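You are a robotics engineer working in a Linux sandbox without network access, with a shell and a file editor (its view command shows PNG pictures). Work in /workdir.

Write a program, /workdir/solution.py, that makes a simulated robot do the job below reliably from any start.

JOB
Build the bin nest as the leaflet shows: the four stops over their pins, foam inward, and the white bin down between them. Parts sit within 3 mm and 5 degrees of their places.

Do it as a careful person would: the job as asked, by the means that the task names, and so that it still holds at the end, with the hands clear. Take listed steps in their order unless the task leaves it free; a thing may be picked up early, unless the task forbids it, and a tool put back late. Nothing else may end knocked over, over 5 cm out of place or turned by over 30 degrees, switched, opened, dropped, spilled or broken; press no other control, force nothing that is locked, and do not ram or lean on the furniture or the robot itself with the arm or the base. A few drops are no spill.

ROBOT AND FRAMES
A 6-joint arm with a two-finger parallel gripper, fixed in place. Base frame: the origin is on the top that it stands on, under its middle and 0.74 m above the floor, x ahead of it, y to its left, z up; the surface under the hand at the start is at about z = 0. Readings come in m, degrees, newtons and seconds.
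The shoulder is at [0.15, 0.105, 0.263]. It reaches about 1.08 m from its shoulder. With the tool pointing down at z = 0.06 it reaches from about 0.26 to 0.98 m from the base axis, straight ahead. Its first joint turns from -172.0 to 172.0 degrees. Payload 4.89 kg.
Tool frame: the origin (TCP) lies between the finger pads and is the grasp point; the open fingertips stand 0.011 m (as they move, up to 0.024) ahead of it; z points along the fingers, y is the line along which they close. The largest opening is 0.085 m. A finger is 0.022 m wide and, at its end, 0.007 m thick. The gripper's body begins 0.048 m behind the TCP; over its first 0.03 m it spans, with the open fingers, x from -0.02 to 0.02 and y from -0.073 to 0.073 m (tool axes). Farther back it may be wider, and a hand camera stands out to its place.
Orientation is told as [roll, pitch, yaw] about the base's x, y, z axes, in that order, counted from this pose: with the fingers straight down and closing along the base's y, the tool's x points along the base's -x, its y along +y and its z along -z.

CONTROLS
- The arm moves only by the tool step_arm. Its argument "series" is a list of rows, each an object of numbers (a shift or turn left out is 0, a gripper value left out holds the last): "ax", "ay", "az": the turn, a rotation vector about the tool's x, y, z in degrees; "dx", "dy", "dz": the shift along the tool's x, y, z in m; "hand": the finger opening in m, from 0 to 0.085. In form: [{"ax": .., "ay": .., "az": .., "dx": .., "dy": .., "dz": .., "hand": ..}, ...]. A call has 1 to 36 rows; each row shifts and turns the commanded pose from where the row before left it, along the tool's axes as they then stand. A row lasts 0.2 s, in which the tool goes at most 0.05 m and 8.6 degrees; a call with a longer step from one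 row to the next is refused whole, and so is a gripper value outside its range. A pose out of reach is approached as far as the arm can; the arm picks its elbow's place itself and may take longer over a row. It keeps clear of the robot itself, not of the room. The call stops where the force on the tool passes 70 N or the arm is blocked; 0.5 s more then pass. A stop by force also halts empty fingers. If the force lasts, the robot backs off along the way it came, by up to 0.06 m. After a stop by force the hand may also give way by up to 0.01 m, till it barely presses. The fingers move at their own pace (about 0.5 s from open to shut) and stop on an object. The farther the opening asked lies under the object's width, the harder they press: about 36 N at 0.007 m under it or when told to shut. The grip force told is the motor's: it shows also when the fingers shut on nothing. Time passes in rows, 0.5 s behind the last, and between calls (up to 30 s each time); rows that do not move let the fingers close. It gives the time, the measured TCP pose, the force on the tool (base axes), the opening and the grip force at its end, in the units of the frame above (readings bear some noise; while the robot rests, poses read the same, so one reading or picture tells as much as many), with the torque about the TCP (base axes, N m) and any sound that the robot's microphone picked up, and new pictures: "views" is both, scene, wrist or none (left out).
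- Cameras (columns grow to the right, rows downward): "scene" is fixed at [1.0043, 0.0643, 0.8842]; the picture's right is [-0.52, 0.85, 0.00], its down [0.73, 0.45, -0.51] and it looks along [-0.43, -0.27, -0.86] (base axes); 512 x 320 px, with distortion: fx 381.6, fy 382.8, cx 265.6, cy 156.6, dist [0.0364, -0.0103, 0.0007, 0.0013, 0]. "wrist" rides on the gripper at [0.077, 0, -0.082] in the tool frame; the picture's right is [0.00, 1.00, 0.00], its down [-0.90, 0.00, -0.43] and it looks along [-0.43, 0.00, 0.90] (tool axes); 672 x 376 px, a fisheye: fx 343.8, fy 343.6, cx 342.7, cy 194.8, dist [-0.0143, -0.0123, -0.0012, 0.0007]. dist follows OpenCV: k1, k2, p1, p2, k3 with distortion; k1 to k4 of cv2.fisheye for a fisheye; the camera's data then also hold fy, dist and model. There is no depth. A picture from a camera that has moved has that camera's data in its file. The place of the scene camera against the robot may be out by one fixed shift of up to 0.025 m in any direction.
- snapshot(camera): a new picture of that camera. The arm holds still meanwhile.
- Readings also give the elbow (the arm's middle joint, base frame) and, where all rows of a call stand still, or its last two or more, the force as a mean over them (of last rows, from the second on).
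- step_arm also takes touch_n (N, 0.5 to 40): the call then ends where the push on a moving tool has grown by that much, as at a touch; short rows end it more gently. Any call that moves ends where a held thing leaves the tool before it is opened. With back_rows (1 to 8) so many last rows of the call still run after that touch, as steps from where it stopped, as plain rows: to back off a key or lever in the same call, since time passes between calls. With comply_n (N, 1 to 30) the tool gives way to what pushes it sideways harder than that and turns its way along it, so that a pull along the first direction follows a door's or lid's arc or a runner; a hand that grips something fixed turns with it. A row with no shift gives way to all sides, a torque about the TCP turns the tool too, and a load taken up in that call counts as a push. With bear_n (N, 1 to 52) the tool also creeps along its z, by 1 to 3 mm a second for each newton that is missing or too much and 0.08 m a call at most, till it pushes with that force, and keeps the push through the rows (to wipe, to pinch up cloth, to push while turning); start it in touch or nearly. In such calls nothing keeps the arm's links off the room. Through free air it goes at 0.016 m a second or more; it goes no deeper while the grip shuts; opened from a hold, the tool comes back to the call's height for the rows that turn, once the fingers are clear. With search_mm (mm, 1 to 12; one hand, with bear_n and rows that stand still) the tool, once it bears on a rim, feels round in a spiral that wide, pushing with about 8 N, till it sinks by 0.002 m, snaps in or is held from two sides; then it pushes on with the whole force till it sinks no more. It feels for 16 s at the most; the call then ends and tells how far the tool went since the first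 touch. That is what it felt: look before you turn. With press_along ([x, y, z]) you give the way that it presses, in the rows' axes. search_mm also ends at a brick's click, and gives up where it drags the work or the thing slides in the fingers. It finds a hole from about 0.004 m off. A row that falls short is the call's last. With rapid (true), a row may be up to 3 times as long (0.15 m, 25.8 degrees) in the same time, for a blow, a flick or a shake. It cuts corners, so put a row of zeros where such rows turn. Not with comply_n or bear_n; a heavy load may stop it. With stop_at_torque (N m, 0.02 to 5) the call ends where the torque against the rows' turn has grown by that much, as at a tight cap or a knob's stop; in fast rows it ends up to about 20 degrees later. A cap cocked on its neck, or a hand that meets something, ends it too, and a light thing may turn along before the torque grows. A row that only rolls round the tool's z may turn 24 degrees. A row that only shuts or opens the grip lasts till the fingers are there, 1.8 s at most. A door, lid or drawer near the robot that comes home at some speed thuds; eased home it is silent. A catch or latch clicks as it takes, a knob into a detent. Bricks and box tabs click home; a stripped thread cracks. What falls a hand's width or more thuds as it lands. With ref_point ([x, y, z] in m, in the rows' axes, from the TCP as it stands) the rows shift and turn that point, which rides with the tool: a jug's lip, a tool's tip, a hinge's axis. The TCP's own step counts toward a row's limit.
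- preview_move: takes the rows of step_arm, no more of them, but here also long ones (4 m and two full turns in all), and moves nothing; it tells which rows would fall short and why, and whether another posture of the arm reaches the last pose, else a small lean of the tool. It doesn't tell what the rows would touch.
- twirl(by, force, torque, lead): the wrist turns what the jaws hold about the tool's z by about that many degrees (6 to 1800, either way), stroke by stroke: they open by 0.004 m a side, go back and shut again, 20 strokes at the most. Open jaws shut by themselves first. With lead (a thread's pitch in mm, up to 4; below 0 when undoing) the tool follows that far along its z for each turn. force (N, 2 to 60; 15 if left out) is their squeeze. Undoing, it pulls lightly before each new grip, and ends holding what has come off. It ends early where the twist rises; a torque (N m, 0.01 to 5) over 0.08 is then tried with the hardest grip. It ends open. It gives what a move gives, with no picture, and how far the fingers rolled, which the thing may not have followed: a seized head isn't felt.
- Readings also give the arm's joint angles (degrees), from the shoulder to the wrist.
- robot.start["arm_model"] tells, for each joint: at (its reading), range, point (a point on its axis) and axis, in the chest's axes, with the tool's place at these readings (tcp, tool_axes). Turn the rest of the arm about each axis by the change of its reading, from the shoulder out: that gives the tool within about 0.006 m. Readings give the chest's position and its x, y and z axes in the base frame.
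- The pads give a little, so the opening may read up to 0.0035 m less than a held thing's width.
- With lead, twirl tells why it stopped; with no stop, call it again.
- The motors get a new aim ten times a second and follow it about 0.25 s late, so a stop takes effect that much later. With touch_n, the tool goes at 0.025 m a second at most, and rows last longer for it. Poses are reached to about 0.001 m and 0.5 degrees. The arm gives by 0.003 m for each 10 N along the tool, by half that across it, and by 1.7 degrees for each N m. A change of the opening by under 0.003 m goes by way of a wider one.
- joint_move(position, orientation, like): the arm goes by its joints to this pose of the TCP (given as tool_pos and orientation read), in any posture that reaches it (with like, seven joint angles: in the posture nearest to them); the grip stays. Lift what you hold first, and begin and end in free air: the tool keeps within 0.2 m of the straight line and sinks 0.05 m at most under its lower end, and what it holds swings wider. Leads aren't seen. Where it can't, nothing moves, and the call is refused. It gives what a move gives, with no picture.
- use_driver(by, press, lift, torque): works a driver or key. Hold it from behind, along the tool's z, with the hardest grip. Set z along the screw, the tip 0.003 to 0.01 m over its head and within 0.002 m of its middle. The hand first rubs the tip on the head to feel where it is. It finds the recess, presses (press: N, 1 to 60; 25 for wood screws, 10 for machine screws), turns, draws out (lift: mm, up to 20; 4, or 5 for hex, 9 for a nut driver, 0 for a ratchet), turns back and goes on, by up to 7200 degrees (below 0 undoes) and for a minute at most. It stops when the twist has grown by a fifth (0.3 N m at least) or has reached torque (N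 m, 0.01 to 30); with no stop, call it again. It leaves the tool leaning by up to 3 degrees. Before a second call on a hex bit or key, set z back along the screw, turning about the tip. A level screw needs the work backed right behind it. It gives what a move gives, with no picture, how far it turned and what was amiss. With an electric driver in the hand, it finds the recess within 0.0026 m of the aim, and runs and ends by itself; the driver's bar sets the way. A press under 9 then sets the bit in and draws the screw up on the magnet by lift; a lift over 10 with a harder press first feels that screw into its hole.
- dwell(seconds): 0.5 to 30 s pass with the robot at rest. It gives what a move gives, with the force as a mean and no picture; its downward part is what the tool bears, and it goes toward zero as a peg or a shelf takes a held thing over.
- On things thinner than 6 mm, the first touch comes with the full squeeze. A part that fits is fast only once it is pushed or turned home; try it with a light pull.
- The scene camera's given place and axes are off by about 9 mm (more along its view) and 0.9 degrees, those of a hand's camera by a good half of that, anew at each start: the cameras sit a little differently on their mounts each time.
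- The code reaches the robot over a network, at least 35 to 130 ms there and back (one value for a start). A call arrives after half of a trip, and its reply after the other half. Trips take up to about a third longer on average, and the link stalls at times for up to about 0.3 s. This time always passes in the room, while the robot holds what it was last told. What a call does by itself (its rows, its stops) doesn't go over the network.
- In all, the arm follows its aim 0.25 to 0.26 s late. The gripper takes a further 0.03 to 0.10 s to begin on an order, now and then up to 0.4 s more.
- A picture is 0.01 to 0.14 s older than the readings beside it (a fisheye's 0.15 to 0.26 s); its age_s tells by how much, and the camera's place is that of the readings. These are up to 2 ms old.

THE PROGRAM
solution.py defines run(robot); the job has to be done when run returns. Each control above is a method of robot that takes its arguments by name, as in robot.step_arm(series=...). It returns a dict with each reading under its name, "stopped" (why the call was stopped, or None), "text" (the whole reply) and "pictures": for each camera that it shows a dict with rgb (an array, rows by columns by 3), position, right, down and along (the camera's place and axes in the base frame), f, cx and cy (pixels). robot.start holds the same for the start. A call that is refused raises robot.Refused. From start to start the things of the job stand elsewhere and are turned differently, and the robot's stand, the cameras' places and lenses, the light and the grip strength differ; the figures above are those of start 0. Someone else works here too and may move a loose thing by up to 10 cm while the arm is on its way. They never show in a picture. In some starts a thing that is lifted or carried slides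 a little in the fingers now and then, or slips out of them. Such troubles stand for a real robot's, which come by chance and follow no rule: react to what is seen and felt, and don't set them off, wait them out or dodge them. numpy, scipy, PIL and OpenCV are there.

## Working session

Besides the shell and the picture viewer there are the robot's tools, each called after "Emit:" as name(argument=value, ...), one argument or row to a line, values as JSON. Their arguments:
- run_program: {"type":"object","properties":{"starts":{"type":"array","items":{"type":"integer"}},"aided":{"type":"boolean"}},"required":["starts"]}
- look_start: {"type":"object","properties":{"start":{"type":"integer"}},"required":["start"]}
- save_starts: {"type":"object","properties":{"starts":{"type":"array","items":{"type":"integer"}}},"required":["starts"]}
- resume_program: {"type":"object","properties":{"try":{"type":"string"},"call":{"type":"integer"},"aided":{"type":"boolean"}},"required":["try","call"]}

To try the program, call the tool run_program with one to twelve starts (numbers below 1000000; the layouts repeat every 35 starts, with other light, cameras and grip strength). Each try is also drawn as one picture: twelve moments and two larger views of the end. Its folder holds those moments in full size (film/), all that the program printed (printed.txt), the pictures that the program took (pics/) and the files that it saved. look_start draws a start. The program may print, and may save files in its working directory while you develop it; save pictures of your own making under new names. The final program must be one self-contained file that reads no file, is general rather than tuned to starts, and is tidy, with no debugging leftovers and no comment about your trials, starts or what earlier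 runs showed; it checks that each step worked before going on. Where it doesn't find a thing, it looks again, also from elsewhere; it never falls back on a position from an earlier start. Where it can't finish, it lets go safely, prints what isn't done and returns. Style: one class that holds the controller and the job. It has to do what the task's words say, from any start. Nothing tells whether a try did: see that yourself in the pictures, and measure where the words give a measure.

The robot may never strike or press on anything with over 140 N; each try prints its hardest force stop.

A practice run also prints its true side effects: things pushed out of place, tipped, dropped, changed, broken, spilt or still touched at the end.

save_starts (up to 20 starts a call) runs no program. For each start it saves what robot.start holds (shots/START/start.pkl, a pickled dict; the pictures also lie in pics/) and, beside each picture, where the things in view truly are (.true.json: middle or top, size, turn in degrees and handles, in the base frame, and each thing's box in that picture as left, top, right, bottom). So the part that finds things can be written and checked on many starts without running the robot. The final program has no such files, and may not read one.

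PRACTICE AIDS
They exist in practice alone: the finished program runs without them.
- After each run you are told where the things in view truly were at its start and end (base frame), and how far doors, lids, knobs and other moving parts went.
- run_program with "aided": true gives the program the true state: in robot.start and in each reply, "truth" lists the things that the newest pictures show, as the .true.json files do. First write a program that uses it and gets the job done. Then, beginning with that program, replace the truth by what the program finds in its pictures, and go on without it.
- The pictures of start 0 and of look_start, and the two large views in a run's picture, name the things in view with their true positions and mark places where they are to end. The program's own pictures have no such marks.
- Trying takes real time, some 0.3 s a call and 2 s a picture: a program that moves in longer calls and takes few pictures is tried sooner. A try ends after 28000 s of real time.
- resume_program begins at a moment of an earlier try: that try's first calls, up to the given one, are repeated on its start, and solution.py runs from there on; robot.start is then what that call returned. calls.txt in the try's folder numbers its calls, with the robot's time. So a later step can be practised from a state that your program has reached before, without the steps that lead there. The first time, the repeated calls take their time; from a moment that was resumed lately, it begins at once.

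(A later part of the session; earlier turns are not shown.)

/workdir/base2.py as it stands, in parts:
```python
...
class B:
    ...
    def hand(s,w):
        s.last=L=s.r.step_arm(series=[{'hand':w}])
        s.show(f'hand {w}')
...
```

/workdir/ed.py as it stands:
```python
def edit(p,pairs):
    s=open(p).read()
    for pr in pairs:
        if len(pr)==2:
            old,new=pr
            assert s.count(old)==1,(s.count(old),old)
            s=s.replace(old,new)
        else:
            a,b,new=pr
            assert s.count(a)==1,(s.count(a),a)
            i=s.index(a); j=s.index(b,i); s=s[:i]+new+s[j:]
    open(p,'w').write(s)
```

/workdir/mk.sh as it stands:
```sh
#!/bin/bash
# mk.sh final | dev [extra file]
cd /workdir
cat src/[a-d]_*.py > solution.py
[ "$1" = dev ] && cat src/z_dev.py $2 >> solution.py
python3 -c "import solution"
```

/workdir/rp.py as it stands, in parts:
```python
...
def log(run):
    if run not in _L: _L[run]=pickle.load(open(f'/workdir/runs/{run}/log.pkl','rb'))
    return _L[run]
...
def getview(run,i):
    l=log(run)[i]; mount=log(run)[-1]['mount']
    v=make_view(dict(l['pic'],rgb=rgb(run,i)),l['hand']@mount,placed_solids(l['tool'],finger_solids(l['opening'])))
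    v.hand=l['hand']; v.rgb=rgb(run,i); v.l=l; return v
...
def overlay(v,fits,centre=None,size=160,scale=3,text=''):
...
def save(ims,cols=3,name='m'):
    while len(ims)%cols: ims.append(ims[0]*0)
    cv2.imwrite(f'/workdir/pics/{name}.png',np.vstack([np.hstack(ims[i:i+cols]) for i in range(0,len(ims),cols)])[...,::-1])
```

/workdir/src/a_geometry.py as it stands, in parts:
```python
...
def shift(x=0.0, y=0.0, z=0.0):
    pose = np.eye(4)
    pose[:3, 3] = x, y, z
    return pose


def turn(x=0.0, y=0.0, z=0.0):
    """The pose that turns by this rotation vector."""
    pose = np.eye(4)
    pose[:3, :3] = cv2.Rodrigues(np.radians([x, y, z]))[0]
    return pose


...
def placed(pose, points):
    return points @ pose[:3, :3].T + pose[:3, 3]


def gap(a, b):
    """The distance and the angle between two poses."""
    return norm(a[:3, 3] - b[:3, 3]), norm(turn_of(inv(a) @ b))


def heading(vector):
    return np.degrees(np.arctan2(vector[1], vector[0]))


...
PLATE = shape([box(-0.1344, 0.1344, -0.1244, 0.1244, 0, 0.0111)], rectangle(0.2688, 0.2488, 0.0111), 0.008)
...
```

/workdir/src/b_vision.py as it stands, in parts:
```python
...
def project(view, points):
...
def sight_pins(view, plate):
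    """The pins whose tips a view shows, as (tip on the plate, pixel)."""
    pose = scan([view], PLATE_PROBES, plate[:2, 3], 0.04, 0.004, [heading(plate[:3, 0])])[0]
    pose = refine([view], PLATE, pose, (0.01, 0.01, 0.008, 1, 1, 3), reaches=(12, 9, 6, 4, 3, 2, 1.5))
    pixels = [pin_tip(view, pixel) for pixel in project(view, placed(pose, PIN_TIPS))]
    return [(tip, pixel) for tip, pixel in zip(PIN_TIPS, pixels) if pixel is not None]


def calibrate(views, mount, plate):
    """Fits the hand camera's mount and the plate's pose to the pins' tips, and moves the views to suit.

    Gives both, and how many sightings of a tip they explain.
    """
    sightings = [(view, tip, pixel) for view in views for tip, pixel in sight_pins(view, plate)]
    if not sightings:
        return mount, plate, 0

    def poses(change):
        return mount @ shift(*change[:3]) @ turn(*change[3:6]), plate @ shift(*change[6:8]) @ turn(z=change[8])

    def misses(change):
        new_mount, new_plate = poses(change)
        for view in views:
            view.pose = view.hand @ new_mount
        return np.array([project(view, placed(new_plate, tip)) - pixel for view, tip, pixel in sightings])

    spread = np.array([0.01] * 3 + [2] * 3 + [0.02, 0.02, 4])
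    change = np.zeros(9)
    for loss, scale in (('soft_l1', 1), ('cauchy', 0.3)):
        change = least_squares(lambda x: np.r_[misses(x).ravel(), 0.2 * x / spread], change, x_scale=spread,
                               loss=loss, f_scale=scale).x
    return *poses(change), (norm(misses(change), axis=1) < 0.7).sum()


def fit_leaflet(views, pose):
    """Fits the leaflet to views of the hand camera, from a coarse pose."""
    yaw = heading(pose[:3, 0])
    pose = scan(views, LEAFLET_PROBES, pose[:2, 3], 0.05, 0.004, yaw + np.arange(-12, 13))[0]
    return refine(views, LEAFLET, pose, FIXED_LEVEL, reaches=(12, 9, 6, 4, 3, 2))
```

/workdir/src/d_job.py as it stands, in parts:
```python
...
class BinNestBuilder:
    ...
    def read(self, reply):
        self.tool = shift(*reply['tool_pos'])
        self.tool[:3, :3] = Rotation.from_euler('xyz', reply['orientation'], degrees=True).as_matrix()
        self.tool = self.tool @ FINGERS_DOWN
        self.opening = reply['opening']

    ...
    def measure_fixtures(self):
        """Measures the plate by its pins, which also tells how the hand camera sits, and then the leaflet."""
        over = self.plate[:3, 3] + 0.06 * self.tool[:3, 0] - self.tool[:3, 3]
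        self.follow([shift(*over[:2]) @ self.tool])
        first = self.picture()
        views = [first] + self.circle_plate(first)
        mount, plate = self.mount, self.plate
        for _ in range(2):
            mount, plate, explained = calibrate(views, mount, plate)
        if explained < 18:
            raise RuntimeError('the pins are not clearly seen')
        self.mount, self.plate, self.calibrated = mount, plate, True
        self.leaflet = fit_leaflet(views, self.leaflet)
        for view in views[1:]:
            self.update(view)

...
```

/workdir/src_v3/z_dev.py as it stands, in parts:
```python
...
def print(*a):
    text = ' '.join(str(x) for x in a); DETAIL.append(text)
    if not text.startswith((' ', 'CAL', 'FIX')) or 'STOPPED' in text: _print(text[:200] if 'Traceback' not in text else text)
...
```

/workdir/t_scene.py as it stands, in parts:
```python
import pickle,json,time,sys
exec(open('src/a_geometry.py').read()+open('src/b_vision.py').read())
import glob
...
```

Emit:
run_program(
  starts=[511,636,567,682,505,539,555,638],
  aided=true,
)

```text
start 511: the program ran to its end; ended at 311 s after 131 calls; force stops 0; side effects: none; picture: runs/033_start511/film.png
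truly, at the start (base frame, m): padded stop middle [0.653, -0.006, 0.017], turned -130.0 degrees; padded stop middle [0.863, -0.193, 0.017], turned 16.0 degrees; padded stop middle [0.757, -0.219, 0.017], turned 145.0 degrees; padded stop middle [0.406, -0.012, 0.017], turned -10.0 degrees; empty parts bin middle [0.298, -0.229, 0.033], turned -155.0 degrees
truly, at the end (base frame, m): padded stop middle [0.457, -0.19, 0.029], turned 180.0 degrees; padded stop middle [0.55, -0.279, 0.029], turned -90.0 degrees; padded stop middle [0.55, -0.1, 0.029], turned 90.0 degrees; padded stop middle [0.643, -0.19, 0.029], turned 0.0 degrees; empty parts bin middle [0.551, -0.19, 0.045], turned 180.0 degrees; nest plate middle [0.55, -0.19, 0.012], turned -180.0 degrees; leaflet middle [0.499, -0.463, 0.133], turned -175.0 degrees
   STOPPED 88 stopped in row 20: the held thing left the tool; the commanded pose is now the measured one [-0.3, 0.3, -0.2]
Setback: the stop slipped out of the fingers.
The bin nest is built.
END calls 131 pics 32 t=310 cpu 83

start 636: the program ran to its end; ended at 356 s after 140 calls; force stops 0; side effects: none; picture: runs/033_start636/film.png
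truly, at the start (base frame, m): padded stop middle [0.759, -0.072, 0.017], turned -162.0 degrees; padded stop middle [0.875, -0.184, 0.017], turned -113.0 degrees; padded stop middle [0.761, -0.147, 0.017], turned 168.0 degrees; padded stop middle [0.366, -0.007, 0.017], turned 52.0 degrees; empty parts bin middle [0.28, -0.271, 0.033], turned -157.0 degrees; leaflet middle [0.607, -0.473, 0.133], turned -178.0 degrees; nest plate middle [0.55, -0.19, 0.012], turned 180.0 degrees
truly, at the end (base frame, m): padded stop middle [0.643, -0.19, 0.029], turned -1.0 degrees; padded stop middle [0.55, -0.279, 0.029], turned -90.0 degrees; padded stop middle [0.457, -0.19, 0.029], turned 180.0 degrees; padded stop middle [0.55, -0.1, 0.029], turned 90.0 degrees; empty parts bin middle [0.549, -0.189, 0.045], turned 0.0 degrees; nest plate middle [0.55, -0.19, 0.012], turned -180.0 degrees; leaflet middle [0.607, -0.473, 0.133], turned -178.0 degrees
The bin nest is built.
END calls 140 pics 32 t=356 cpu 138

start 567: the program ran to its end; ended at 271 s after 132 calls; force stops 0; side effects: none; picture: runs/033_start567/film.png
truly, at the start (base frame, m): padded stop middle [0.774, -0.115, 0.017], turned 105.0 degrees; padded stop middle [0.734, -0.295, 0.017], turned -90.0 degrees; padded stop middle [0.787, -0.384, 0.017], turned 52.0 degrees; padded stop middle [0.36, -0.145, 0.017], turned -41.0 degrees; empty parts bin middle [0.237, -0.342, 0.033], turned 159.0 degrees
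truly, at the end (base frame, m): padded stop middle [0.457, -0.29, 0.029], turned 180.0 degrees; padded stop middle [0.55, -0.379, 0.029], turned -90.0 degrees; padded stop middle [0.643, -0.29, 0.029], turned 0.0 degrees; padded stop middle [0.55, -0.201, 0.029], turned 90.0 degrees; empty parts bin middle [0.549, -0.29, 0.045], turned 180.0 degrees; nest plate middle [0.55, -0.29, 0.012], turned -180.0 degrees; leaflet middle [0.629, -0.597, 0.133], turned 176.0 degrees
The bin nest is built.
END calls 132 pics 28 t=270 cpu 58

start 682: the program ran to its end; ended at 357 s after 150 calls; force stops 0; side effects: none; picture: runs/033_start682/film.png
truly, at the start (base frame, m): padded stop middle [0.789, -0.214, 0.017], turned -171.0 degrees; padded stop middle [0.914, -0.221, 0.017], turned -100.0 degrees; padded stop middle [0.811, -0.282, 0.017], turned 143.0 degrees; padded stop middle [0.334, -0.164, 0.017], turned 1.0 degrees; empty parts bin middle [0.269, -0.346, 0.033], turned -139.0 degrees; nest plate middle [0.55, -0.29, 0.012], turned 180.0 degrees; leaflet middle [0.647, -0.553, 0.133], turned 176.0 degrees
truly, at the end (base frame, m): padded stop middle [0.457, -0.29, 0.029], turned -179.0 degrees; padded stop middle [0.55, -0.38, 0.029], turned -90.0 degrees; padded stop middle [0.643, -0.29, 0.029], turned 0.0 degrees; padded stop middle [0.55, -0.2, 0.029], turned 90.0 degrees; empty parts bin middle [0.551, -0.29, 0.045], turned 180.0 degrees; nest plate middle [0.55, -0.29, 0.012], turned -180.0 degrees; leaflet middle [0.647, -0.553, 0.133], turned 176.0 degrees
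Setback: the pins are not clearly seen.
Setback: the pins are not clearly seen.
Setback: the stop is not where it was.
The bin nest is built.
END calls 150 pics 40 t=357 cpu 84

start 505: the program ran to its end; ended at 423 s after 206 calls; force stops 0; side effects: none; picture: runs/033_start505/film.png
truly, at the start (base frame, m): padded stop middle [0.245, 0.747, 0.017], turned -81.0 degrees; padded stop middle [0.257, 0.882, 0.017], turned 1.0 degrees; padded stop middle [0.389, 0.786, 0.017], turned 27.0 degrees; padded stop middle [0.117, 0.337, 0.017], turned -31.0 degrees; empty parts bin middle [0.334, 0.234, 0.033], turned -132.0 degrees; leaflet middle [0.567, 0.479, 0.133], turned -95.0 degrees
truly, at the end (base frame, m): padded stop middle [0.29, 0.457, 0.029], turned -90.0 degrees; padded stop middle [0.38, 0.55, 0.029], turned 0.0 degrees; padded stop middle [0.29, 0.643, 0.029], turned 90.0 degrees; padded stop middle [0.2, 0.55, 0.029], turned 180.0 degrees; empty parts bin middle [0.289, 0.549, 0.045], turned -90.0 degrees; nest plate middle [0.29, 0.55, 0.012], turned -90.0 degrees; leaflet middle [0.567, 0.479, 0.133], turned -95.0 degrees
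   STOPPED 28 stopped in row 20: the held thing left the tool; the commanded pose is now the measured one [-0.1, 0.3, -0.3]
Setback: the stop slipped out of the fingers.
   STOPPED 76 stopped in row 22: the held thing left the tool; the commanded pose is now the measured one [0.6, 0.5, 0.8]
Setback: the stop slipped out of the fingers.
   STOPPED 91 stopped in row 8: the held thing left the tool; the commanded pose is now the measured one [0.1, 0.4, -0.2]
Setback: the stop slipped out of the fingers.
   STOPPED 151 stopped in row 24: the held thing left the tool; the commanded pose is now the measured one [-0.2, -0.2, 0.9]
Setback: the stop slipped out of the fingers.
The bin nest is built.
END calls 206 pics 41 t=423 cpu 98

start 539: the program ran to its end; ended at 326 s after 142 calls; force stops 0; side effects: none; picture: runs/033_start539/film.png
truly, at the start (base frame, m): padded stop middle [0.182, 0.738, 0.017], turned -62.0 degrees; padded stop middle [0.165, 0.874, 0.017], turned -65.0 degrees; padded stop middle [0.301, 0.816, 0.017], turned -143.0 degrees; padded stop middle [0.224, 0.253, 0.017], turned -118.0 degrees; empty parts bin middle [0.345, 0.268, 0.033], turned -80.0 degrees; leaflet middle [0.557, 0.458, 0.133], turned -86.0 degrees
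truly, at the end (base frame, m): padded stop middle [0.201, 0.55, 0.029], turned 180.0 degrees; padded stop middle [0.29, 0.457, 0.029], turned -90.0 degrees; padded stop middle [0.29, 0.643, 0.029], turned 90.0 degrees; padded stop middle [0.379, 0.55, 0.029], turned 0.0 degrees; empty parts bin middle [0.29, 0.551, 0.045], turned -90.0 degrees; nest plate middle [0.29, 0.55, 0.012], turned -90.0 degrees; leaflet middle [0.557, 0.458, 0.133], turned -86.0 degrees
The bin nest is built.
END calls 142 pics 33 t=326 cpu 62

start 555: the program ran to its end; ended at 524 s after 239 calls; force stops 0; side effects: none; picture: runs/033_start555/film.png
truly, at the start (base frame, m): padded stop middle [0.761, -0.012, 0.017], turned -151.0 degrees; padded stop middle [0.864, -0.043, 0.017], turned 37.0 degrees; padded stop middle [0.753, -0.103, 0.017], turned -178.0 degrees; padded stop middle [0.407, 0.017, 0.017], turned 24.0 degrees; empty parts bin middle [0.292, -0.257, 0.033], turned -150.0 degrees; nest plate middle [0.55, -0.19, 0.012], turned 180.0 degrees
truly, at the end (base frame, m): padded stop middle [0.457, -0.19, 0.029], turned -180.0 degrees; padded stop middle [0.55, -0.279, 0.029], turned -90.0 degrees; padded stop middle [0.55, -0.1, 0.029], turned 90.0 degrees; padded stop middle [0.643, -0.19, 0.029], turned 0.0 degrees; empty parts bin middle [0.55, -0.19, 0.045], turned 180.0 degrees; nest plate middle [0.55, -0.19, 0.012], turned 180.0 degrees; leaflet middle [0.539, -0.504, 0.133], turned -177.0 degrees
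Setback: the stop is not where it was.
   STOPPED 76 stopped in row 7: the held thing left the tool; the commanded pose is now the measured one [-1.2, -0.3, -0.2]
Setback: the stop slipped out of the fingers.
Setback: the stop slipped out of the fingers.
   STOPPED 111 stopped in row 15: the held thing left the tool; the commanded pose is now the measured one [-0.6, -0.1, 0.2]
Setback: the stop slipped out of the fingers.
   STOPPED 128 stopped in row 21: the held thing left the tool; the commanded pose is now the measured one [0.4, 0.0, 0.1]
Setback: the stop slipped out of the fingers.
   STOPPED 161 stopped in row 8: the held thing left the tool; the commanded pose is now the measured one [0.0, -1.2, -0.1]
Setback: the stop slipped out of the fingers.
   STOPPED 206 stopped in row 5: the held thing left the tool; the commanded pose is now the measured one [0.1, 0.0, 0.1]
Setback: the bin slipped out of the fingers.
The bin nest is built.
END calls 239 pics 52 t=524 cpu 123

start 638: the program ran to its end; ended at 261 s after 121 calls; force stops 0; side effects: none; picture: runs/033_start638/film.png
truly, at the start (base frame, m): padded stop middle [0.771, -0.216, 0.017], turned -148.0 degrees; padded stop middle [0.882, -0.241, 0.017], turned -64.0 degrees; padded stop middle [0.735, -0.391, 0.017], turned 110.0 degrees; padded stop middle [0.348, -0.167, 0.017], turned -30.0 degrees; empty parts bin middle [0.248, -0.355, 0.033], turned -160.0 degrees; nest plate middle [0.55, -0.29, 0.012], turned 180.0 degrees
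truly, at the end (base frame, m): padded stop middle [0.457, -0.29, 0.029], turned -180.0 degrees; padded stop middle [0.55, -0.379, 0.029], turned -90.0 degrees; padded stop middle [0.55, -0.2, 0.029], turned 90.0 degrees; padded stop middle [0.643, -0.29, 0.029], turned 0.0 degrees; empty parts bin middle [0.551, -0.29, 0.045], turned 180.0 degrees; nest plate middle [0.55, -0.29, 0.012], turned 180.0 degrees; leaflet middle [0.463, -0.614, 0.133], turned -176.0 degrees
The bin nest is built.
END calls 121 pics 27 t=261 cpu 48
```

```bash
cd /workdir && for s in 511 636 567 682 505 539 555 638; do echo == $s; grep "CAL\|FIX" runs/033_start$s/detail.txt | cut -c1-170; python3 - <<EOF
import re,numpy as np
t=open('runs/033_start$s/detail.txt').read()
for k in ('add stop','add bin','rej stop','rej bin','held','plate n1'):
    q=[float(x) for x in re.findall(k+r'(?: pic \d+)? q(\d\.\d+)',t)]
    if q: print('   ',k,len(q),np.percentile(q,[0,10,50,100]).round(2))
EOF
done; grep -v "^    add" runs/033_start682/detail.txt | head -40 | cut -c1-170
```

```text
== 511
CAL ok 33 change 6.16 mm
CAL ok 33 change 0.00 mm
FIX plate (0.5500 -0.1900 0.0000 yaw 0.0 tilt 0.0) 0.00 leaflet (0.4988 -0.4635 0.0000 yaw -175.3 tilt 0.0) mount [  -3.89  -38.6  -110.3 ] [-0.32  0.8  -0.65]
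    add stop 33 [0.45 0.65 0.72 0.8 ]
    add bin 10 [0.61 0.65 0.8  0.84]
    rej stop 26 [0.01 0.08 0.2  0.45]
    rej bin 1 [0.26 0.26 0.26 0.26]
    held 11 [0.64 0.65 0.71 0.79]
    plate n1 12 [0.66 0.66 0.78 0.88]
== 636
CAL ok 33 change 7.54 mm
CAL ok 33 change 0.01 mm
FIX plate (0.5500 -0.1895 0.0000 yaw 0.1 tilt 0.0) 0.07 leaflet (0.6079 -0.4726 0.0000 yaw -177.6 tilt 0.0) mount [   3.41  -28.5  -110.09] [ 0.31 -0.22 -0.26]
    add stop 32 [0.49 0.63 0.72 0.84]
    add bin 7 [0.51 0.62 0.78 0.84]
    rej stop 18 [0.05 0.19 0.24 0.42]
    rej bin 1 [0.31 0.31 0.31 0.31]
    held 10 [0.59 0.63 0.66 0.78]
    plate n1 11 [0.61 0.64 0.78 0.83]
== 567
CAL ok 29 change 4.99 mm
CAL ok 29 change 0.00 mm
FIX plate (0.5498 -0.2900 0.0000 yaw -0.0 tilt 0.0) -0.04 leaflet (0.6296 -0.5968 0.0000 yaw 175.6 tilt 0.0) mount [   4.03  -35.85 -105.26] [-0.21  0.35 -0.31]
    add stop 27 [0.55 0.61 0.67 0.76]
    add bin 6 [0.64 0.65 0.74 0.85]
    rej stop 13 [0.12 0.14 0.31 0.4 ]
    held 10 [0.59 0.64 0.72 0.75]
    plate n1 11 [0.62 0.66 0.78 0.83]
== 682
CAL ok 3 change 71.45 mm
CAL ok 1 change 2.85 mm
CAL ok 4 change 19.69 mm
CAL ok 2 change 38.25 mm
CAL ok 28 change 12.72 mm
CAL ok 29 change 0.06 mm
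FIX plate (0.5499 -0.2897 0.0000 yaw -0.0 tilt 0.0) -0.01 leaflet (0.6480 -0.5532 0.0000 yaw 176.4 tilt 0.0) mount [   2.36  -28.01 -117.03] [-0.25  0.41 -0.36]
    add stop 32 [0.63 0.67 0.73 0.86]
    add bin 6 [0.63 0.7  0.82 0.84]
    rej stop 26 [0.01 0.12 0.24 0.43]
    held 11 [0.65 0.65 0.72 0.81]
    plate n1 14 [0.45 0.51 0.72 0.85]
== 505
CAL ok 30 change 4.36 mm
CAL ok 30 change 0.00 mm
FIX plate (0.2897 0.5498 0.0000 yaw 90.0 tilt 0.0) 89.96 leaflet (0.5671 0.4784 0.0000 yaw -94.4 tilt 0.0) mount [  -0.53  -36.64 -102.88] [-0.24 -0.09  0.63]
    add stop 46 [0.54 0.68 0.72 0.86]
    add bin 9 [0.65 0.67 0.75 0.86]
    rej stop 10 [0.02 0.02 0.18 0.42]
    held 14 [0.64 0.67 0.7  0.79]
    plate n1 15 [0.62 0.62 0.84 0.88]
== 539
CAL ok 34 change 11.69 mm
CAL ok 34 change 0.00 mm
FIX plate (0.2901 0.5498 0.0000 yaw 90.0 tilt 0.0) 90.02 leaflet (0.5575 0.4572 0.0000 yaw -85.6 tilt 0.0) mount [-9.0000e-02 -3.7130e+01 -1.1781e+02] [-0.21  0.52  0.11]
    add stop 29 [0.62 0.68 0.72 0.79]
    add bin 9 [0.66 0.76 0.8  0.87]
    rej stop 12 [0.12 0.12 0.26 0.41]
    held 10 [0.58 0.63 0.72 0.76]
    plate n1 11 [0.45 0.6  0.76 0.89]
== 555
CAL ok 33 change 10.93 mm
CAL ok 33 change 0.01 mm
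FIX plate (0.5502 -0.1898 0.0000 yaw -0.1 tilt 0.0) -0.06 leaflet (0.5387 -0.5039 0.0000 yaw -176.7 tilt 0.0) mount [   4.51  -27.83 -113.51] [-0.33 -0.33 -0.21]
    add stop 56 [0.44 0.67 0.73 0.8 ]
    add bin 10 [0.45 0.61 0.8  0.82]
    rej stop 23 [0.15 0.19 0.29 0.42]
    rej bin 1 [0.2 0.2 0.2 0.2]
    held 17 [0.65 0.65 0.74 0.77]
    plate n1 17 [0.48 0.65 0.85 0.89]
== 638
CAL ok 30 change 5.38 mm
CAL ok 30 change 0.00 mm
FIX plate (0.5498 -0.2898 0.0000 yaw 0.0 tilt 0.0) 0.00 leaflet (0.4631 -0.6142 0.0000 yaw -175.7 tilt 0.0) mount [   3.6   -31.05 -104.05] [ 0.1  -0.3  -0.18]
    add stop 25 [0.57 0.61 0.68 0.75]
    add bin 5 [0.64 0.67 0.74 0.79]
    rej stop 5 [0.14 0.15 0.19 0.27]
    held 10 [0.57 0.66 0.68 0.77]
    plate n1 11 [0.56 0.63 0.76 0.87]
 pic 0 call 3 t=4 tool (0.4920 -0.2790 0.3301 yaw 180.0 tilt 0.0)
    plate n1 q0.52 (0.5356 -0.3096 0.0000 yaw 89.7 tilt 0.0) change 14.3 mm 89.65
 pic 1 call 5 t=9 tool (0.5359 -0.2264 0.1817 yaw -89.9 tilt 0.0)
 pic 2 call 7 t=15 tool (0.5717 -0.4093 0.1784 yaw 180.0 tilt 17.8)
 pic 3 call 9 t=20 tool (0.5373 -0.2467 0.1799 yaw 90.0 tilt 18.2)
 pic 4 call 11 t=26 tool (0.5501 -0.4095 0.1819 yaw -0.1 tilt 0.3)
CAL ok 3 change 71.45 mm
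CAL ok 1 change 2.85 mm
Setback: the pins are not clearly seen.
 pic 5 call 14 t=32 tool (0.6120 -0.2808 0.3304 yaw -0.1 tilt 0.3)
    plate n1 q0.50 (0.5630 -0.2971 0.0000 yaw 89.6 tilt 0.0) change 14.9 mm 89.63
 pic 6 call 16 t=36 tool (0.5783 -0.1927 0.1823 yaw 15.0 tilt 0.3)
 pic 7 call 18 t=42 tool (0.5532 -0.4332 0.1790 yaw 75.0 tilt 17.8)
 pic 8 call 21 t=51 tool (0.6001 -0.1874 0.1780 yaw -165.3 tilt 17.8)
 pic 9 call 23 t=57 tool (0.5623 -0.4134 0.1812 yaw -90.0 tilt 0.3)
CAL ok 4 change 19.69 mm
CAL ok 2 change 38.25 mm
Setback: the pins are not clearly seen.
 pic 10 call 26 t=63 tool (0.5510 -0.3393 0.3299 yaw -90.0 tilt 0.3)
    plate n1 q0.45 (0.5598 -0.2933 0.0000 yaw -0.4 tilt 0.0) change 7.7 mm 0.41
 pic 11 call 28 t=68 tool (0.6590 -0.3083 0.1820 yaw -90.1 tilt 0.1)
 pic 12 call 30 t=73 tool (0.4976 -0.2944 0.1792 yaw -179.9 tilt 17.8)
 pic 13 call 32 t=78 tool (0.6601 -0.3305 0.1777 yaw 90.0 tilt 18.2)
 pic 14 call 34 t=84 tool (0.4758 -0.2920 0.1819 yaw -0.1 tilt 0.1)
CAL ok 28 change 12.72 mm
CAL ok 29 change 0.06 mm
    rej stop pic 11 q0.27 d0.41 ends (0.3315 -0.3618 0.0230 yaw 174.2 tilt 42.8)  ERR 9.0 -198.9 -6.5 yaw 173.2 (true tilt 1)
    rej stop pic 11 q0.31 d0.36 upright (0.5373 -0.1631 0.0120 yaw 114.6 tilt 0.3)  ERR 203.4 1.0 12.0 yaw 113.6 (true tilt 1)
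    rej stop pic 12 q0.20 d0.28 top (0.3443 -0.3433 0.0339 yaw -138.8 tilt 6.5)  ERR 8.8 -180.5 0.0 yaw -139.8 (true tilt 1)
    rej stop pic 12 q0.36 d0.29 ends (0.5260 -0.1893 0.0306 yaw 156.2 tilt 49.2)  ERR 204.6 -22.5 2.5 yaw 155.2 (true tilt 1)
    rej stop pic 12 q0.37 d0.35 ends (0.6577 -0.1872 0.0258 yaw -112.4 tilt 35.4)  ERR -128.5 36.2 -5.0 yaw 58.6 (true tilt 1)
    rej stop pic 12 q0.39 d0.31 top (0.5392 -0.4489 0.0339 yaw 173.5 tilt 6.4)  ERR -273.7 -166.8 -0.0 yaw 30.5 (true tilt 1)
    rej stop pic 13 q0.41 d0.31 top (0.7712 -0.4141 0.0345 yaw -67.3 tilt 10.6)  ERR -36.9 -133.3 0.8 yaw 149.7 (true tilt 1)
    rej stop pic 13 q0.24 d0.45 right side (0.3151 -0.3752 0.0142 yaw 136.2 tilt 90.0)  ERR -7.2 -198.9 -2.8 yaw 135.2 (true tilt 1)
    rej stop pic 13 q0.20 d0.30 top (0.5120 -0.3827 0.0459 yaw 143.6 tilt 6.6)  ERR 176.4 -217.5 12.1 yaw 142.6 (true tilt 1)
    rej stop pic 14 q0.39 d0.37 foam (0.3439 -0.1186 0.0286 yaw -130.2 tilt 89.9)  ERR -1.2 32.5 11.6 yaw -131.2 (true tilt 1)
    rej stop pic 14 q0.36 d0.35 foam (0.3012 -0.2922 0.0286 yaw 22.7 tilt 89.9)  ERR -20.8 -140.3 11.6 yaw 21.7 (true tilt 1)
    rej stop pic 14 q0.35 d0.38 upright (0.3203 -0.4181 0.0000 yaw -155.6 tilt 0.3)  ERR -13.8 -254.0 -0.0 yaw -156.6 (true tilt 1)
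FIX plate (0.5499 -0.2897 0.0000 yaw -0.0 tilt 0.0) -0.01 leaflet (0.6480 -0.5532 0.0000 yaw 176.4 tilt 0.0) mount [   2.36  -28.01 -117.03] [-0.25  0.41 -0.36]
 pic 15 call 36 t=118 tool (0.2612 -0.3022 0.1703 yaw -44.6 tilt 0.3)
```

```bash
cd /workdir && python3 - <<'EOF'
from ed import edit
edit('src/b_vision.py',[
("    sightings = [(view, tip, pixel) for view in views","def fit_leaflet(",'''    def apply(change):
        new_mount = mount @ shift(*change[:3]) @ turn(*change[3:6])
        for view in views:
            view.pose = view.hand @ new_mount
        return new_mount, plate @ shift(*change[6:8]) @ turn(z=change[8])

    def misses(change):
        new_plate = apply(change)[1]
        return np.array([project(view, placed(new_plate, tip)) - pixel for view, tip, pixel in sightings])

    change, spread = np.zeros(9), np.array([0.01] * 3 + [2] * 3 + [0.02, 0.02, 4])
    apply(change)
    sightings = [(view, tip, pixel) for view in views for tip, pixel in sight_pins(view, plate)]
    if not sightings:
        return mount, plate, 0
    for loss, scale in (('soft_l1', 1), ('cauchy', 0.3)):
        change = least_squares(lambda x: np.r_[misses(x).ravel(), 0.2 * x / spread], change, x_scale=spread,
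                               loss=loss, f_scale=scale).x
    return *apply(change), (norm(misses(change), axis=1) < 0.7).sum()


''')])
edit('src/d_job.py',[
("""        mount, plate = self.mount, self.plate
        for _ in range(2):
            mount, plate, explained = calibrate(views, mount, plate)
""","""        either_way = [calibrate(views, self.mount, self.plate @ turn(z=way)) for way in (0, 90)]
        mount, plate, _ = max(either_way, key=lambda fit: fit[2])
        mount, plate, explained = calibrate(views, mount, plate)
""")])
EOF
cat > v29.py <<'EOF'
from rp import *
import multiprocessing as mp
def job(a):
    run,i0=a; L=log(run); m0=L[i0]['mount']; views=[]
    for i in range(i0,i0+5):
        v=getview(run,i); v.pose=v.hand@m0; views.append(v)
    plate=L[i0+1]['plate']
    t=time.time()
    ew=[calibrate(views,m0,plate@turn(z=w)) for w in (0,90)]
    m,p,_=max(ew,key=lambda f:f[2]); m,p,n=calibrate(views,m,p)
    ref=L[-1]
    return '%s %d ways %s final %d mount diff %.2f plate diff %.2f yaw %.2f  %.1fs'%(run,i0,[int(f[2]) for f in ew],n,gap(m,ref['mount'])[0]*1000,gap(p,ref['plate'])[0]*1000,(heading(p[:3,0])-heading(ref['plate'][:3,0])+90)%180-90,time.time()-t)
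if __name__=='__main__':
    jobs=[('033_start682',5),('033_start682',10)]+[(os.path.basename(d),0) for d in sorted(glob.glob('runs/033*')+glob.glob('runs/02[01]*')+glob.glob('runs/019*'))]
    with mp.Pool(2) as pool: print('\n'.join(pool.map(job,jobs)))
EOF
OMP_NUM_THREADS=1 python3 v29.py
```

```text
033_start682 5 ways [5, 27] final 27 mount diff 0.69 plate diff 0.05 yaw 0.02  1.6s
033_start682 10 ways [29, 5] final 29 mount diff 0.01 plate diff 0.00 yaw 0.00  1.3s
019_start22 0 ways [27, 4] final 34 mount diff 0.05 plate diff 0.02 yaw -0.00  1.2s
019_start23 0 ways [32, 4] final 32 mount diff 0.09 plate diff 0.00 yaw 0.00  1.5s
019_start24 0 ways [30, 5] final 30 mount diff 0.09 plate diff 0.03 yaw 0.00  1.4s
019_start25 0 ways [28, 4] final 28 mount diff 1.16 plate diff 0.06 yaw 0.27  1.5s
019_start26 0 ways [37, 4] final 37 mount diff 0.28 plate diff 0.10 yaw -0.04  1.2s
019_start27 0 ways [28, 3] final 29 mount diff 0.16 plate diff 0.02 yaw 0.00  1.7s
020_start25 0 ways [24, 3] final 26 mount diff 0.05 plate diff 0.01 yaw -0.00  1.5s
020_start28 0 ways [33, 5] final 33 mount diff 0.01 plate diff 0.01 yaw -0.00  1.3s
020_start29 0 ways [4, 3] final 5 mount diff 266.36 plate diff 108.75 yaw 14.53  2.1s
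020_start30 0 ways [31, 5] final 31 mount diff 0.01 plate diff 0.00 yaw 0.00  1.4s
020_start31 0 ways [30, 5] final 30 mount diff 0.01 plate diff 0.00 yaw 0.00  1.5s
021_start31 0 ways [31, 3] final 31 mount diff 0.00 plate diff 0.00 yaw 0.00  1.9s
021_start32 0 ways [29, 3] final 29 mount diff 0.08 plate diff 0.01 yaw 0.00  1.6s
021_start33 0 ways [29, 4] final 29 mount diff 0.04 plate diff 0.01 yaw -0.00  1.5s
021_start34 0 ways [31, 3] final 31 mount diff 0.08 plate diff 0.01 yaw 0.01  1.5s
033_start505 0 ways [32, 2] final 32 mount diff 0.08 plate diff 0.03 yaw 0.01  1.4s
033_start511 0 ways [34, 2] final 34 mount diff 0.05 plate diff 0.01 yaw 0.00  1.5s
033_start539 0 ways [33, 4] final 33 mount diff 0.01 plate diff 0.01 yaw 0.00  1.7s
033_start555 0 ways [32, 4] final 32 mount diff 0.07 plate diff 0.01 yaw 0.00  1.6s
033_start567 0 ways [28, 2] final 28 mount diff 0.07 plate diff 0.03 yaw -0.00  1.1s
033_start636 0 ways [32, 4] final 32 mount diff 0.08 plate diff 0.01 yaw 0.00  1.2s
033_start638 0 ways [29, 3] final 29 mount diff 0.03 plate diff 0.00 yaw -0.00  1.5s
033_start682 0 ways [3, 29] final 29 mount diff 0.68 plate diff 0.15 yaw -0.04  1.8s
```

```bash
cd /workdir && head -16 runs/020_start29/detail.txt | cut -c1-170; echo; grep "CAL\|FIX\|plate n4" runs/019_start25/detail.txt | cut -c1-170; cat > v30.py <<'EOF'
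from rp import *
run='020_start29'; L=log(run); print(len(L),len(glob.glob(f'runs/{run}/pics/*_wrist.png')))
ims=[]
for i in range(5):
    v=getview(run,i); v.pose=v.hand@L[0]['mount']
    ims.append(overlay(v,[(PLATE,L[1]['plate'])],scale=1,text=str(i)))
save(ims,cols=2)
run='019_start25'; L=log(run); print(heading(L[5]['plate'][:3,0]),heading(L[-1]['plate'][:3,0]))
EOF
python3 v30.py
```

```text
 pic 0 call 3 t=4 tool (0.4828 -0.2717 0.3290 yaw -179.8 tilt 0.1)
    plate n1 q0.80 (0.5535 -0.2900 0.0000 yaw 0.4 tilt 0.0) change 5.9 mm 0.40
 pic 1 call 5 t=10 tool (0.6542 -0.3065 0.1820 yaw -90.1 tilt 0.1)
 pic 2 call 7 t=15 tool (0.4916 -0.2889 0.1782 yaw -179.8 tilt 17.7)
 pic 3 call 9 t=21 tool (0.6528 -0.3287 0.1801 yaw 89.8 tilt 18.1)
 pic 4 call 11 t=26 tool (0.4686 -0.2893 0.1823 yaw 0.1 tilt 0.2)
CAL ok 24 change 3.33 mm
CAL ok 26 change 0.04 mm
    add stop pic 1 q0.70 d0.29 upright (0.7463 -0.3200 0.0002 yaw 144.7 tilt 1.0)  ERR 0.5 -0.2 0.2 yaw 0.7 (true tilt 1)
    add stop pic 1 q0.69 d0.38 upright (0.8897 -0.2524 0.0002 yaw -88.1 tilt 1.2)  ERR -0.5 -0.1 0.2 yaw -1.1 (true tilt 1)
    rej bin pic 2 q0.21 d0.30 upright (0.4037 -0.3796 0.0000 yaw -109.8 tilt 0.8)  ERR 115.2 -26.4 0.0 yaw -89.8 (true tilt 0)
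    rej stop pic 2 q0.30 d0.27 top (0.3491 -0.3213 0.0339 yaw 161.4 tilt 6.5)  ERR 11.2 -89.7 0.0 yaw -176.6 (true tilt 1)
    rej bin pic 3 q0.22 d0.40 upright (0.3819 -0.3748 -0.0000 yaw 97.4 tilt 0.4)  ERR 93.6 -21.8 -0.0 yaw -62.6 (true tilt 0)
    add stop pic 3 q0.67 d0.30 upright (0.7466 -0.3201 0.0002 yaw 144.1 tilt 0.7)  ERR 0.6 -0.4 0.2 yaw 0.1 (true tilt 1)
    add stop pic 3 q0.68 d0.37 upright (0.8902 -0.2521 0.0005 yaw -88.3 tilt 1.6)  ERR 0.0 0.4 0.5 yaw -1.3 (true tilt 1)
    rej bin pic 4 q0.27 d0.37 upright (0.3012 -0.3560 0.0000 yaw 171.3 tilt 0.2)  ERR 13.3 -2.9 0.0 yaw 11.3 (true tilt 0)

CAL tips [8, 5, 3, 4, 1] ok 11 median 0.64
CAL tips [8, 8, 4, 1, 6] ok 20 median 0.24
FIX plate (0.5497 -0.2902 0.0000 yaw -0.1 tilt 0.0) -0.13 leaflet (0.5573 -0.5898 0.0000 yaw 168.8 tilt 0.0) mount [   1.6   -36.88 -119.3 ] [0.3  0.07 0.19]
62 64
0.0 -0.12531973584193792
```

View /workdir/pics/m.png

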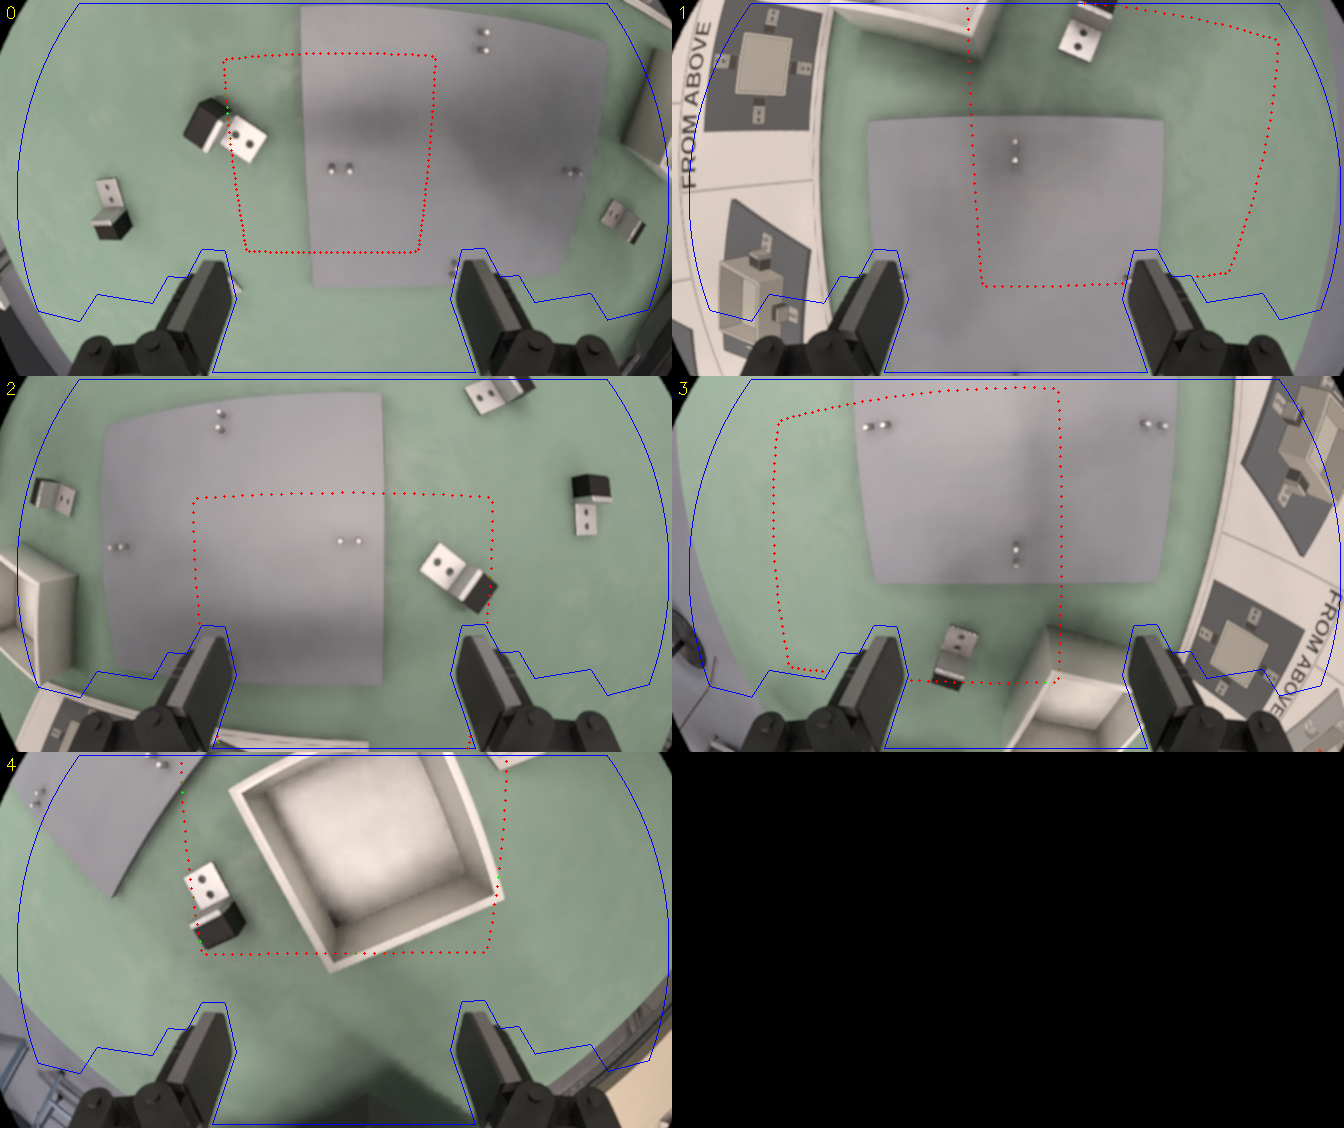

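```bash
cd /workdir && cat > x_cast.py <<'EOF'
_make_view = make_view
GAIN = [np.ones(3)]
def make_view(picture, pose, fingers=()):
    if picture.get('model') == 'fisheye':
        picture = dict(picture, rgb=np.clip(np.round(np.asarray(picture['rgb'], np.float32) * GAIN[0]), 0, 255))
    return _make_view(picture, pose, fingers)
def prelude(b):
    x = b.robot.start['tool_pos']
    GAINS = [(1.2, 0.9, 0.76), (1.0, 1.28, 1.6), (0.5, 0.5, 0.5), (1.45, 1.4, 1.45)]
    import os
    n = int(open('/tmp/cast_count').read()) if os.path.exists('/tmp/cast_count') else int(b.robot.start['pictures']['scene']['rgb'].sum())
    GAIN[0] = np.array(GAINS[n % 4]); print('TEST gain', GAIN[0])
EOF
python3 - <<'EOF'
import pickle,os
for s in range(540,560): print(s,int(pickle.load(open(f'/workdir/shots/{s}/start.pkl','rb'))['pictures']['scene']['rgb'].sum())%4,end=' | ')
EOF
sed -i "/import os/d; s/n = int(open.*else int/n = int/; /x = b.robot/d" x_cast.py; ./mk.sh dev x_cast.py
```

```text
540 0 | 541 0 | 542 0 | 543 0 | 544 1 | 545 2 | 546 1 | 547 0 | 548 1 | 549 3 | 550 0 | 551 1 | 552 2 | 553 3 | 554 3 | 555 0 | 556 0 | 557 1 | 558 2 | 559 0 | 
```

Emit:
run_program(
  starts=[540,546,545,549,548,553],
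  aided=true,
)

```text
start 540: the program ran to its end; ended at 364 s after 121 calls; force stops 0; side effects: none; picture: runs/034_start540/film.png
truly, at the start (base frame, m): padded stop middle [0.245, 0.747, 0.017], turned -81.0 degrees; padded stop middle [0.257, 0.882, 0.017], turned 1.0 degrees; padded stop middle [0.389, 0.786, 0.017], turned 27.0 degrees; padded stop middle [0.117, 0.337, 0.017], turned -31.0 degrees; empty parts bin middle [0.334, 0.234, 0.033], turned -132.0 degrees; nest plate middle [0.29, 0.55, 0.012], turned -90.0 degrees
truly, at the end (base frame, m): padded stop middle [0.29, 0.643, 0.029], turned 90.0 degrees; padded stop middle [0.2, 0.55, 0.029], turned 180.0 degrees; padded stop middle [0.379, 0.55, 0.029], turned 0.0 degrees; padded stop middle [0.29, 0.457, 0.029], turned -90.0 degrees; empty parts bin middle [0.289, 0.55, 0.045], turned -90.0 degrees; nest plate middle [0.29, 0.55, 0.012], turned -90.0 degrees; leaflet middle [0.567, 0.479, 0.133], turned -95.0 degrees
TEST gain [1.2  0.9  0.76]
Setback: the stop is not where it was.
The bin nest is built.
END calls 121 pics 32 t=364 cpu 149

start 546: the program ran to its end; ended at 308 s after 132 calls; force stops 0; side effects: none; picture: runs/034_start546/film.png
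truly, at the start (base frame, m): padded stop middle [0.653, -0.006, 0.017], turned -130.0 degrees; padded stop middle [0.863, -0.193, 0.017], turned 16.0 degrees; padded stop middle [0.757, -0.219, 0.017], turned 145.0 degrees; padded stop middle [0.406, -0.012, 0.017], turned -10.0 degrees; empty parts bin middle [0.298, -0.229, 0.033], turned -155.0 degrees; leaflet middle [0.499, -0.463, 0.133], turned -175.0 degrees; nest plate middle [0.55, -0.19, 0.012], turned 180.0 degrees
truly, at the end (base frame, m): padded stop middle [0.457, -0.19, 0.029], turned 180.0 degrees; padded stop middle [0.55, -0.279, 0.029], turned -90.0 degrees; padded stop middle [0.55, -0.1, 0.029], turned 90.0 degrees; padded stop middle [0.643, -0.19, 0.029], turned 0.0 degrees; empty parts bin middle [0.55, -0.19, 0.045], turned -180.0 degrees; nest plate middle [0.55, -0.19, 0.012], turned -180.0 degrees; leaflet middle [0.499, -0.463, 0.133], turned -175.0 degrees
TEST gain [1.   1.28 1.6 ]
The bin nest is built.
END calls 132 pics 28 t=308 cpu 99

start 545: the program ran to its end; ended at 357 s after 143 calls; force stops 0; side effects: none; picture: runs/034_start545/film.png
truly, at the start (base frame, m): padded stop middle [0.318, -0.133, 0.017], turned 7.0 degrees; padded stop middle [0.361, -0.061, 0.017], turned 48.0 degrees; padded stop middle [0.459, 0.026, 0.017], turned -79.0 degrees; padded stop middle [0.565, -0.431, 0.017], turned 96.0 degrees; empty parts bin middle [0.84, -0.385, 0.033], turned -40.0 degrees; nest plate middle [0.594, -0.184, 0.012], turned -45.0 degrees; leaflet middle [0.797, -0.025, 0.133], turned -45.0 degrees
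truly, at the end (base frame, m): padded stop middle [0.66, -0.25, 0.029], turned -45.0 degrees; padded stop middle [0.531, -0.248, 0.029], turned -135.0 degrees; padded stop middle [0.529, -0.118, 0.029], turned 135.0 degrees; empty parts bin middle [0.594, -0.184, 0.045], turned -45.0 degrees; nest plate middle [0.594, -0.184, 0.012], turned -45.0 degrees; leaflet middle [0.797, -0.025, 0.133], turned -45.0 degrees
TEST gain [0.5 0.5 0.5]
The bin nest is built.
END calls 143 pics 31 t=357 cpu 105

start 549: the program ran to its end; ended at 302 s after 154 calls; force stops 0; side effects: none; picture: runs/034_start549/film.png
truly, at the start (base frame, m): padded stop middle [0.62, -0.106, 0.017], turned 180.0 degrees; padded stop middle [0.738, -0.209, 0.017], turned 96.0 degrees; padded stop middle [0.733, -0.336, 0.017], turned -26.0 degrees; padded stop middle [0.311, -0.238, 0.017], turned -3.0 degrees; empty parts bin middle [0.248, -0.396, 0.033], turned -3.0 degrees; nest plate middle [0.5, -0.29, 0.012], turned 180.0 degrees; leaflet middle [0.469, -0.617, 0.133], turned 175.0 degrees
truly, at the end (base frame, m): padded stop middle [0.5, -0.379, 0.029], turned -91.0 degrees; padded stop middle [0.593, -0.29, 0.029], turned 0.0 degrees; padded stop middle [0.407, -0.29, 0.029], turned 180.0 degrees; padded stop middle [0.5, -0.2, 0.029], turned 90.0 degrees; empty parts bin middle [0.499, -0.289, 0.045], turned 0.0 degrees; nest plate middle [0.5, -0.29, 0.012], turned -180.0 degrees; leaflet middle [0.469, -0.617, 0.133], turned 175.0 degrees
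TEST gain [1.45 1.4  1.45]
The bin nest is built.
END calls 154 pics 27 t=302 cpu 93

start 548: the program ran to its end; ended at 439 s after 183 calls; force stops 0; side effects: none; picture: runs/034_start548/film.png
truly, at the start (base frame, m): padded stop middle [0.743, -0.027, 0.017], turned 80.0 degrees; padded stop middle [0.853, -0.171, 0.017], turned -105.0 degrees; padded stop middle [0.739, -0.284, 0.017], turned 140.0 degrees; padded stop middle [0.324, -0.157, 0.017], turned -40.0 degrees; empty parts bin middle [0.242, -0.308, 0.033], turned -154.0 degrees; nest plate middle [0.55, -0.24, 0.012], turned 180.0 degrees; leaflet middle [0.478, -0.535, 0.133], turned 178.0 degrees
truly, at the end (base frame, m): padded stop middle [0.457, -0.24, 0.029], turned 180.0 degrees; padded stop middle [0.55, -0.33, 0.029], turned -90.0 degrees; padded stop middle [0.55, -0.151, 0.029], turned 90.0 degrees; padded stop middle [0.643, -0.24, 0.029], turned 0.0 degrees; empty parts bin middle [0.55, -0.24, 0.045], turned 180.0 degrees; nest plate middle [0.55, -0.24, 0.012], turned -180.0 degrees; leaflet middle [0.478, -0.535, 0.133], turned 178.0 degrees
TEST gain [1.   1.28 1.6 ]
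   STOPPED 26 stopped in row 8: the held thing left the tool; the commanded pose is now the measured one [1.5, 0.1, 0.2]
Setback: the stop slipped out of the fingers.
Setback: the bin is not where it was.
The bin nest is built.
END calls 183 pics 37 t=439 cpu 149

start 553: the program ran to its end; ended at 460 s after 164 calls; force stops 0; side effects: none; picture: runs/034_start553/film.png
truly, at the start (base frame, m): padded stop middle [0.747, -0.148, 0.017], turned 175.0 degrees; padded stop middle [0.906, -0.356, 0.017], turned -89.0 degrees; padded stop middle [0.793, -0.407, 0.017], turned 180.0 degrees; padded stop middle [0.317, -0.238, 0.017], turned 27.0 degrees; empty parts bin middle [0.29, -0.384, 0.033], turned -132.0 degrees
truly, at the end (base frame, m): padded stop middle [0.457, -0.29, 0.029], turned 180.0 degrees; padded stop middle [0.643, -0.29, 0.029], turned 0.0 degrees; padded stop middle [0.55, -0.201, 0.029], turned 90.0 degrees; empty parts bin middle [0.551, -0.29, 0.045], turned 0.0 degrees; nest plate middle [0.55, -0.29, 0.012], turned -180.0 degrees; leaflet middle [0.517, -0.631, 0.133], turned 179.0 degrees
TEST gain [1.   1.28 1.6 ]
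   STOPPED 44 stopped in row 23: the held thing left the tool; the commanded pose is now the measured one [-0.4, 0.3, 0.9]
Setback: the stop slipped out of the fingers.
Setback: the stop slipped out of the fingers.
   STOPPED 82 stopped in row 1: the held thing left the tool; the commanded pose is now the measured one [0.7, -0.5, -0.5]
Setback: the fingers did not get hold of the stop.
Setback: the stop is not where it was.
The bin nest is built.
END calls 164 pics 38 t=460 cpu 182
```

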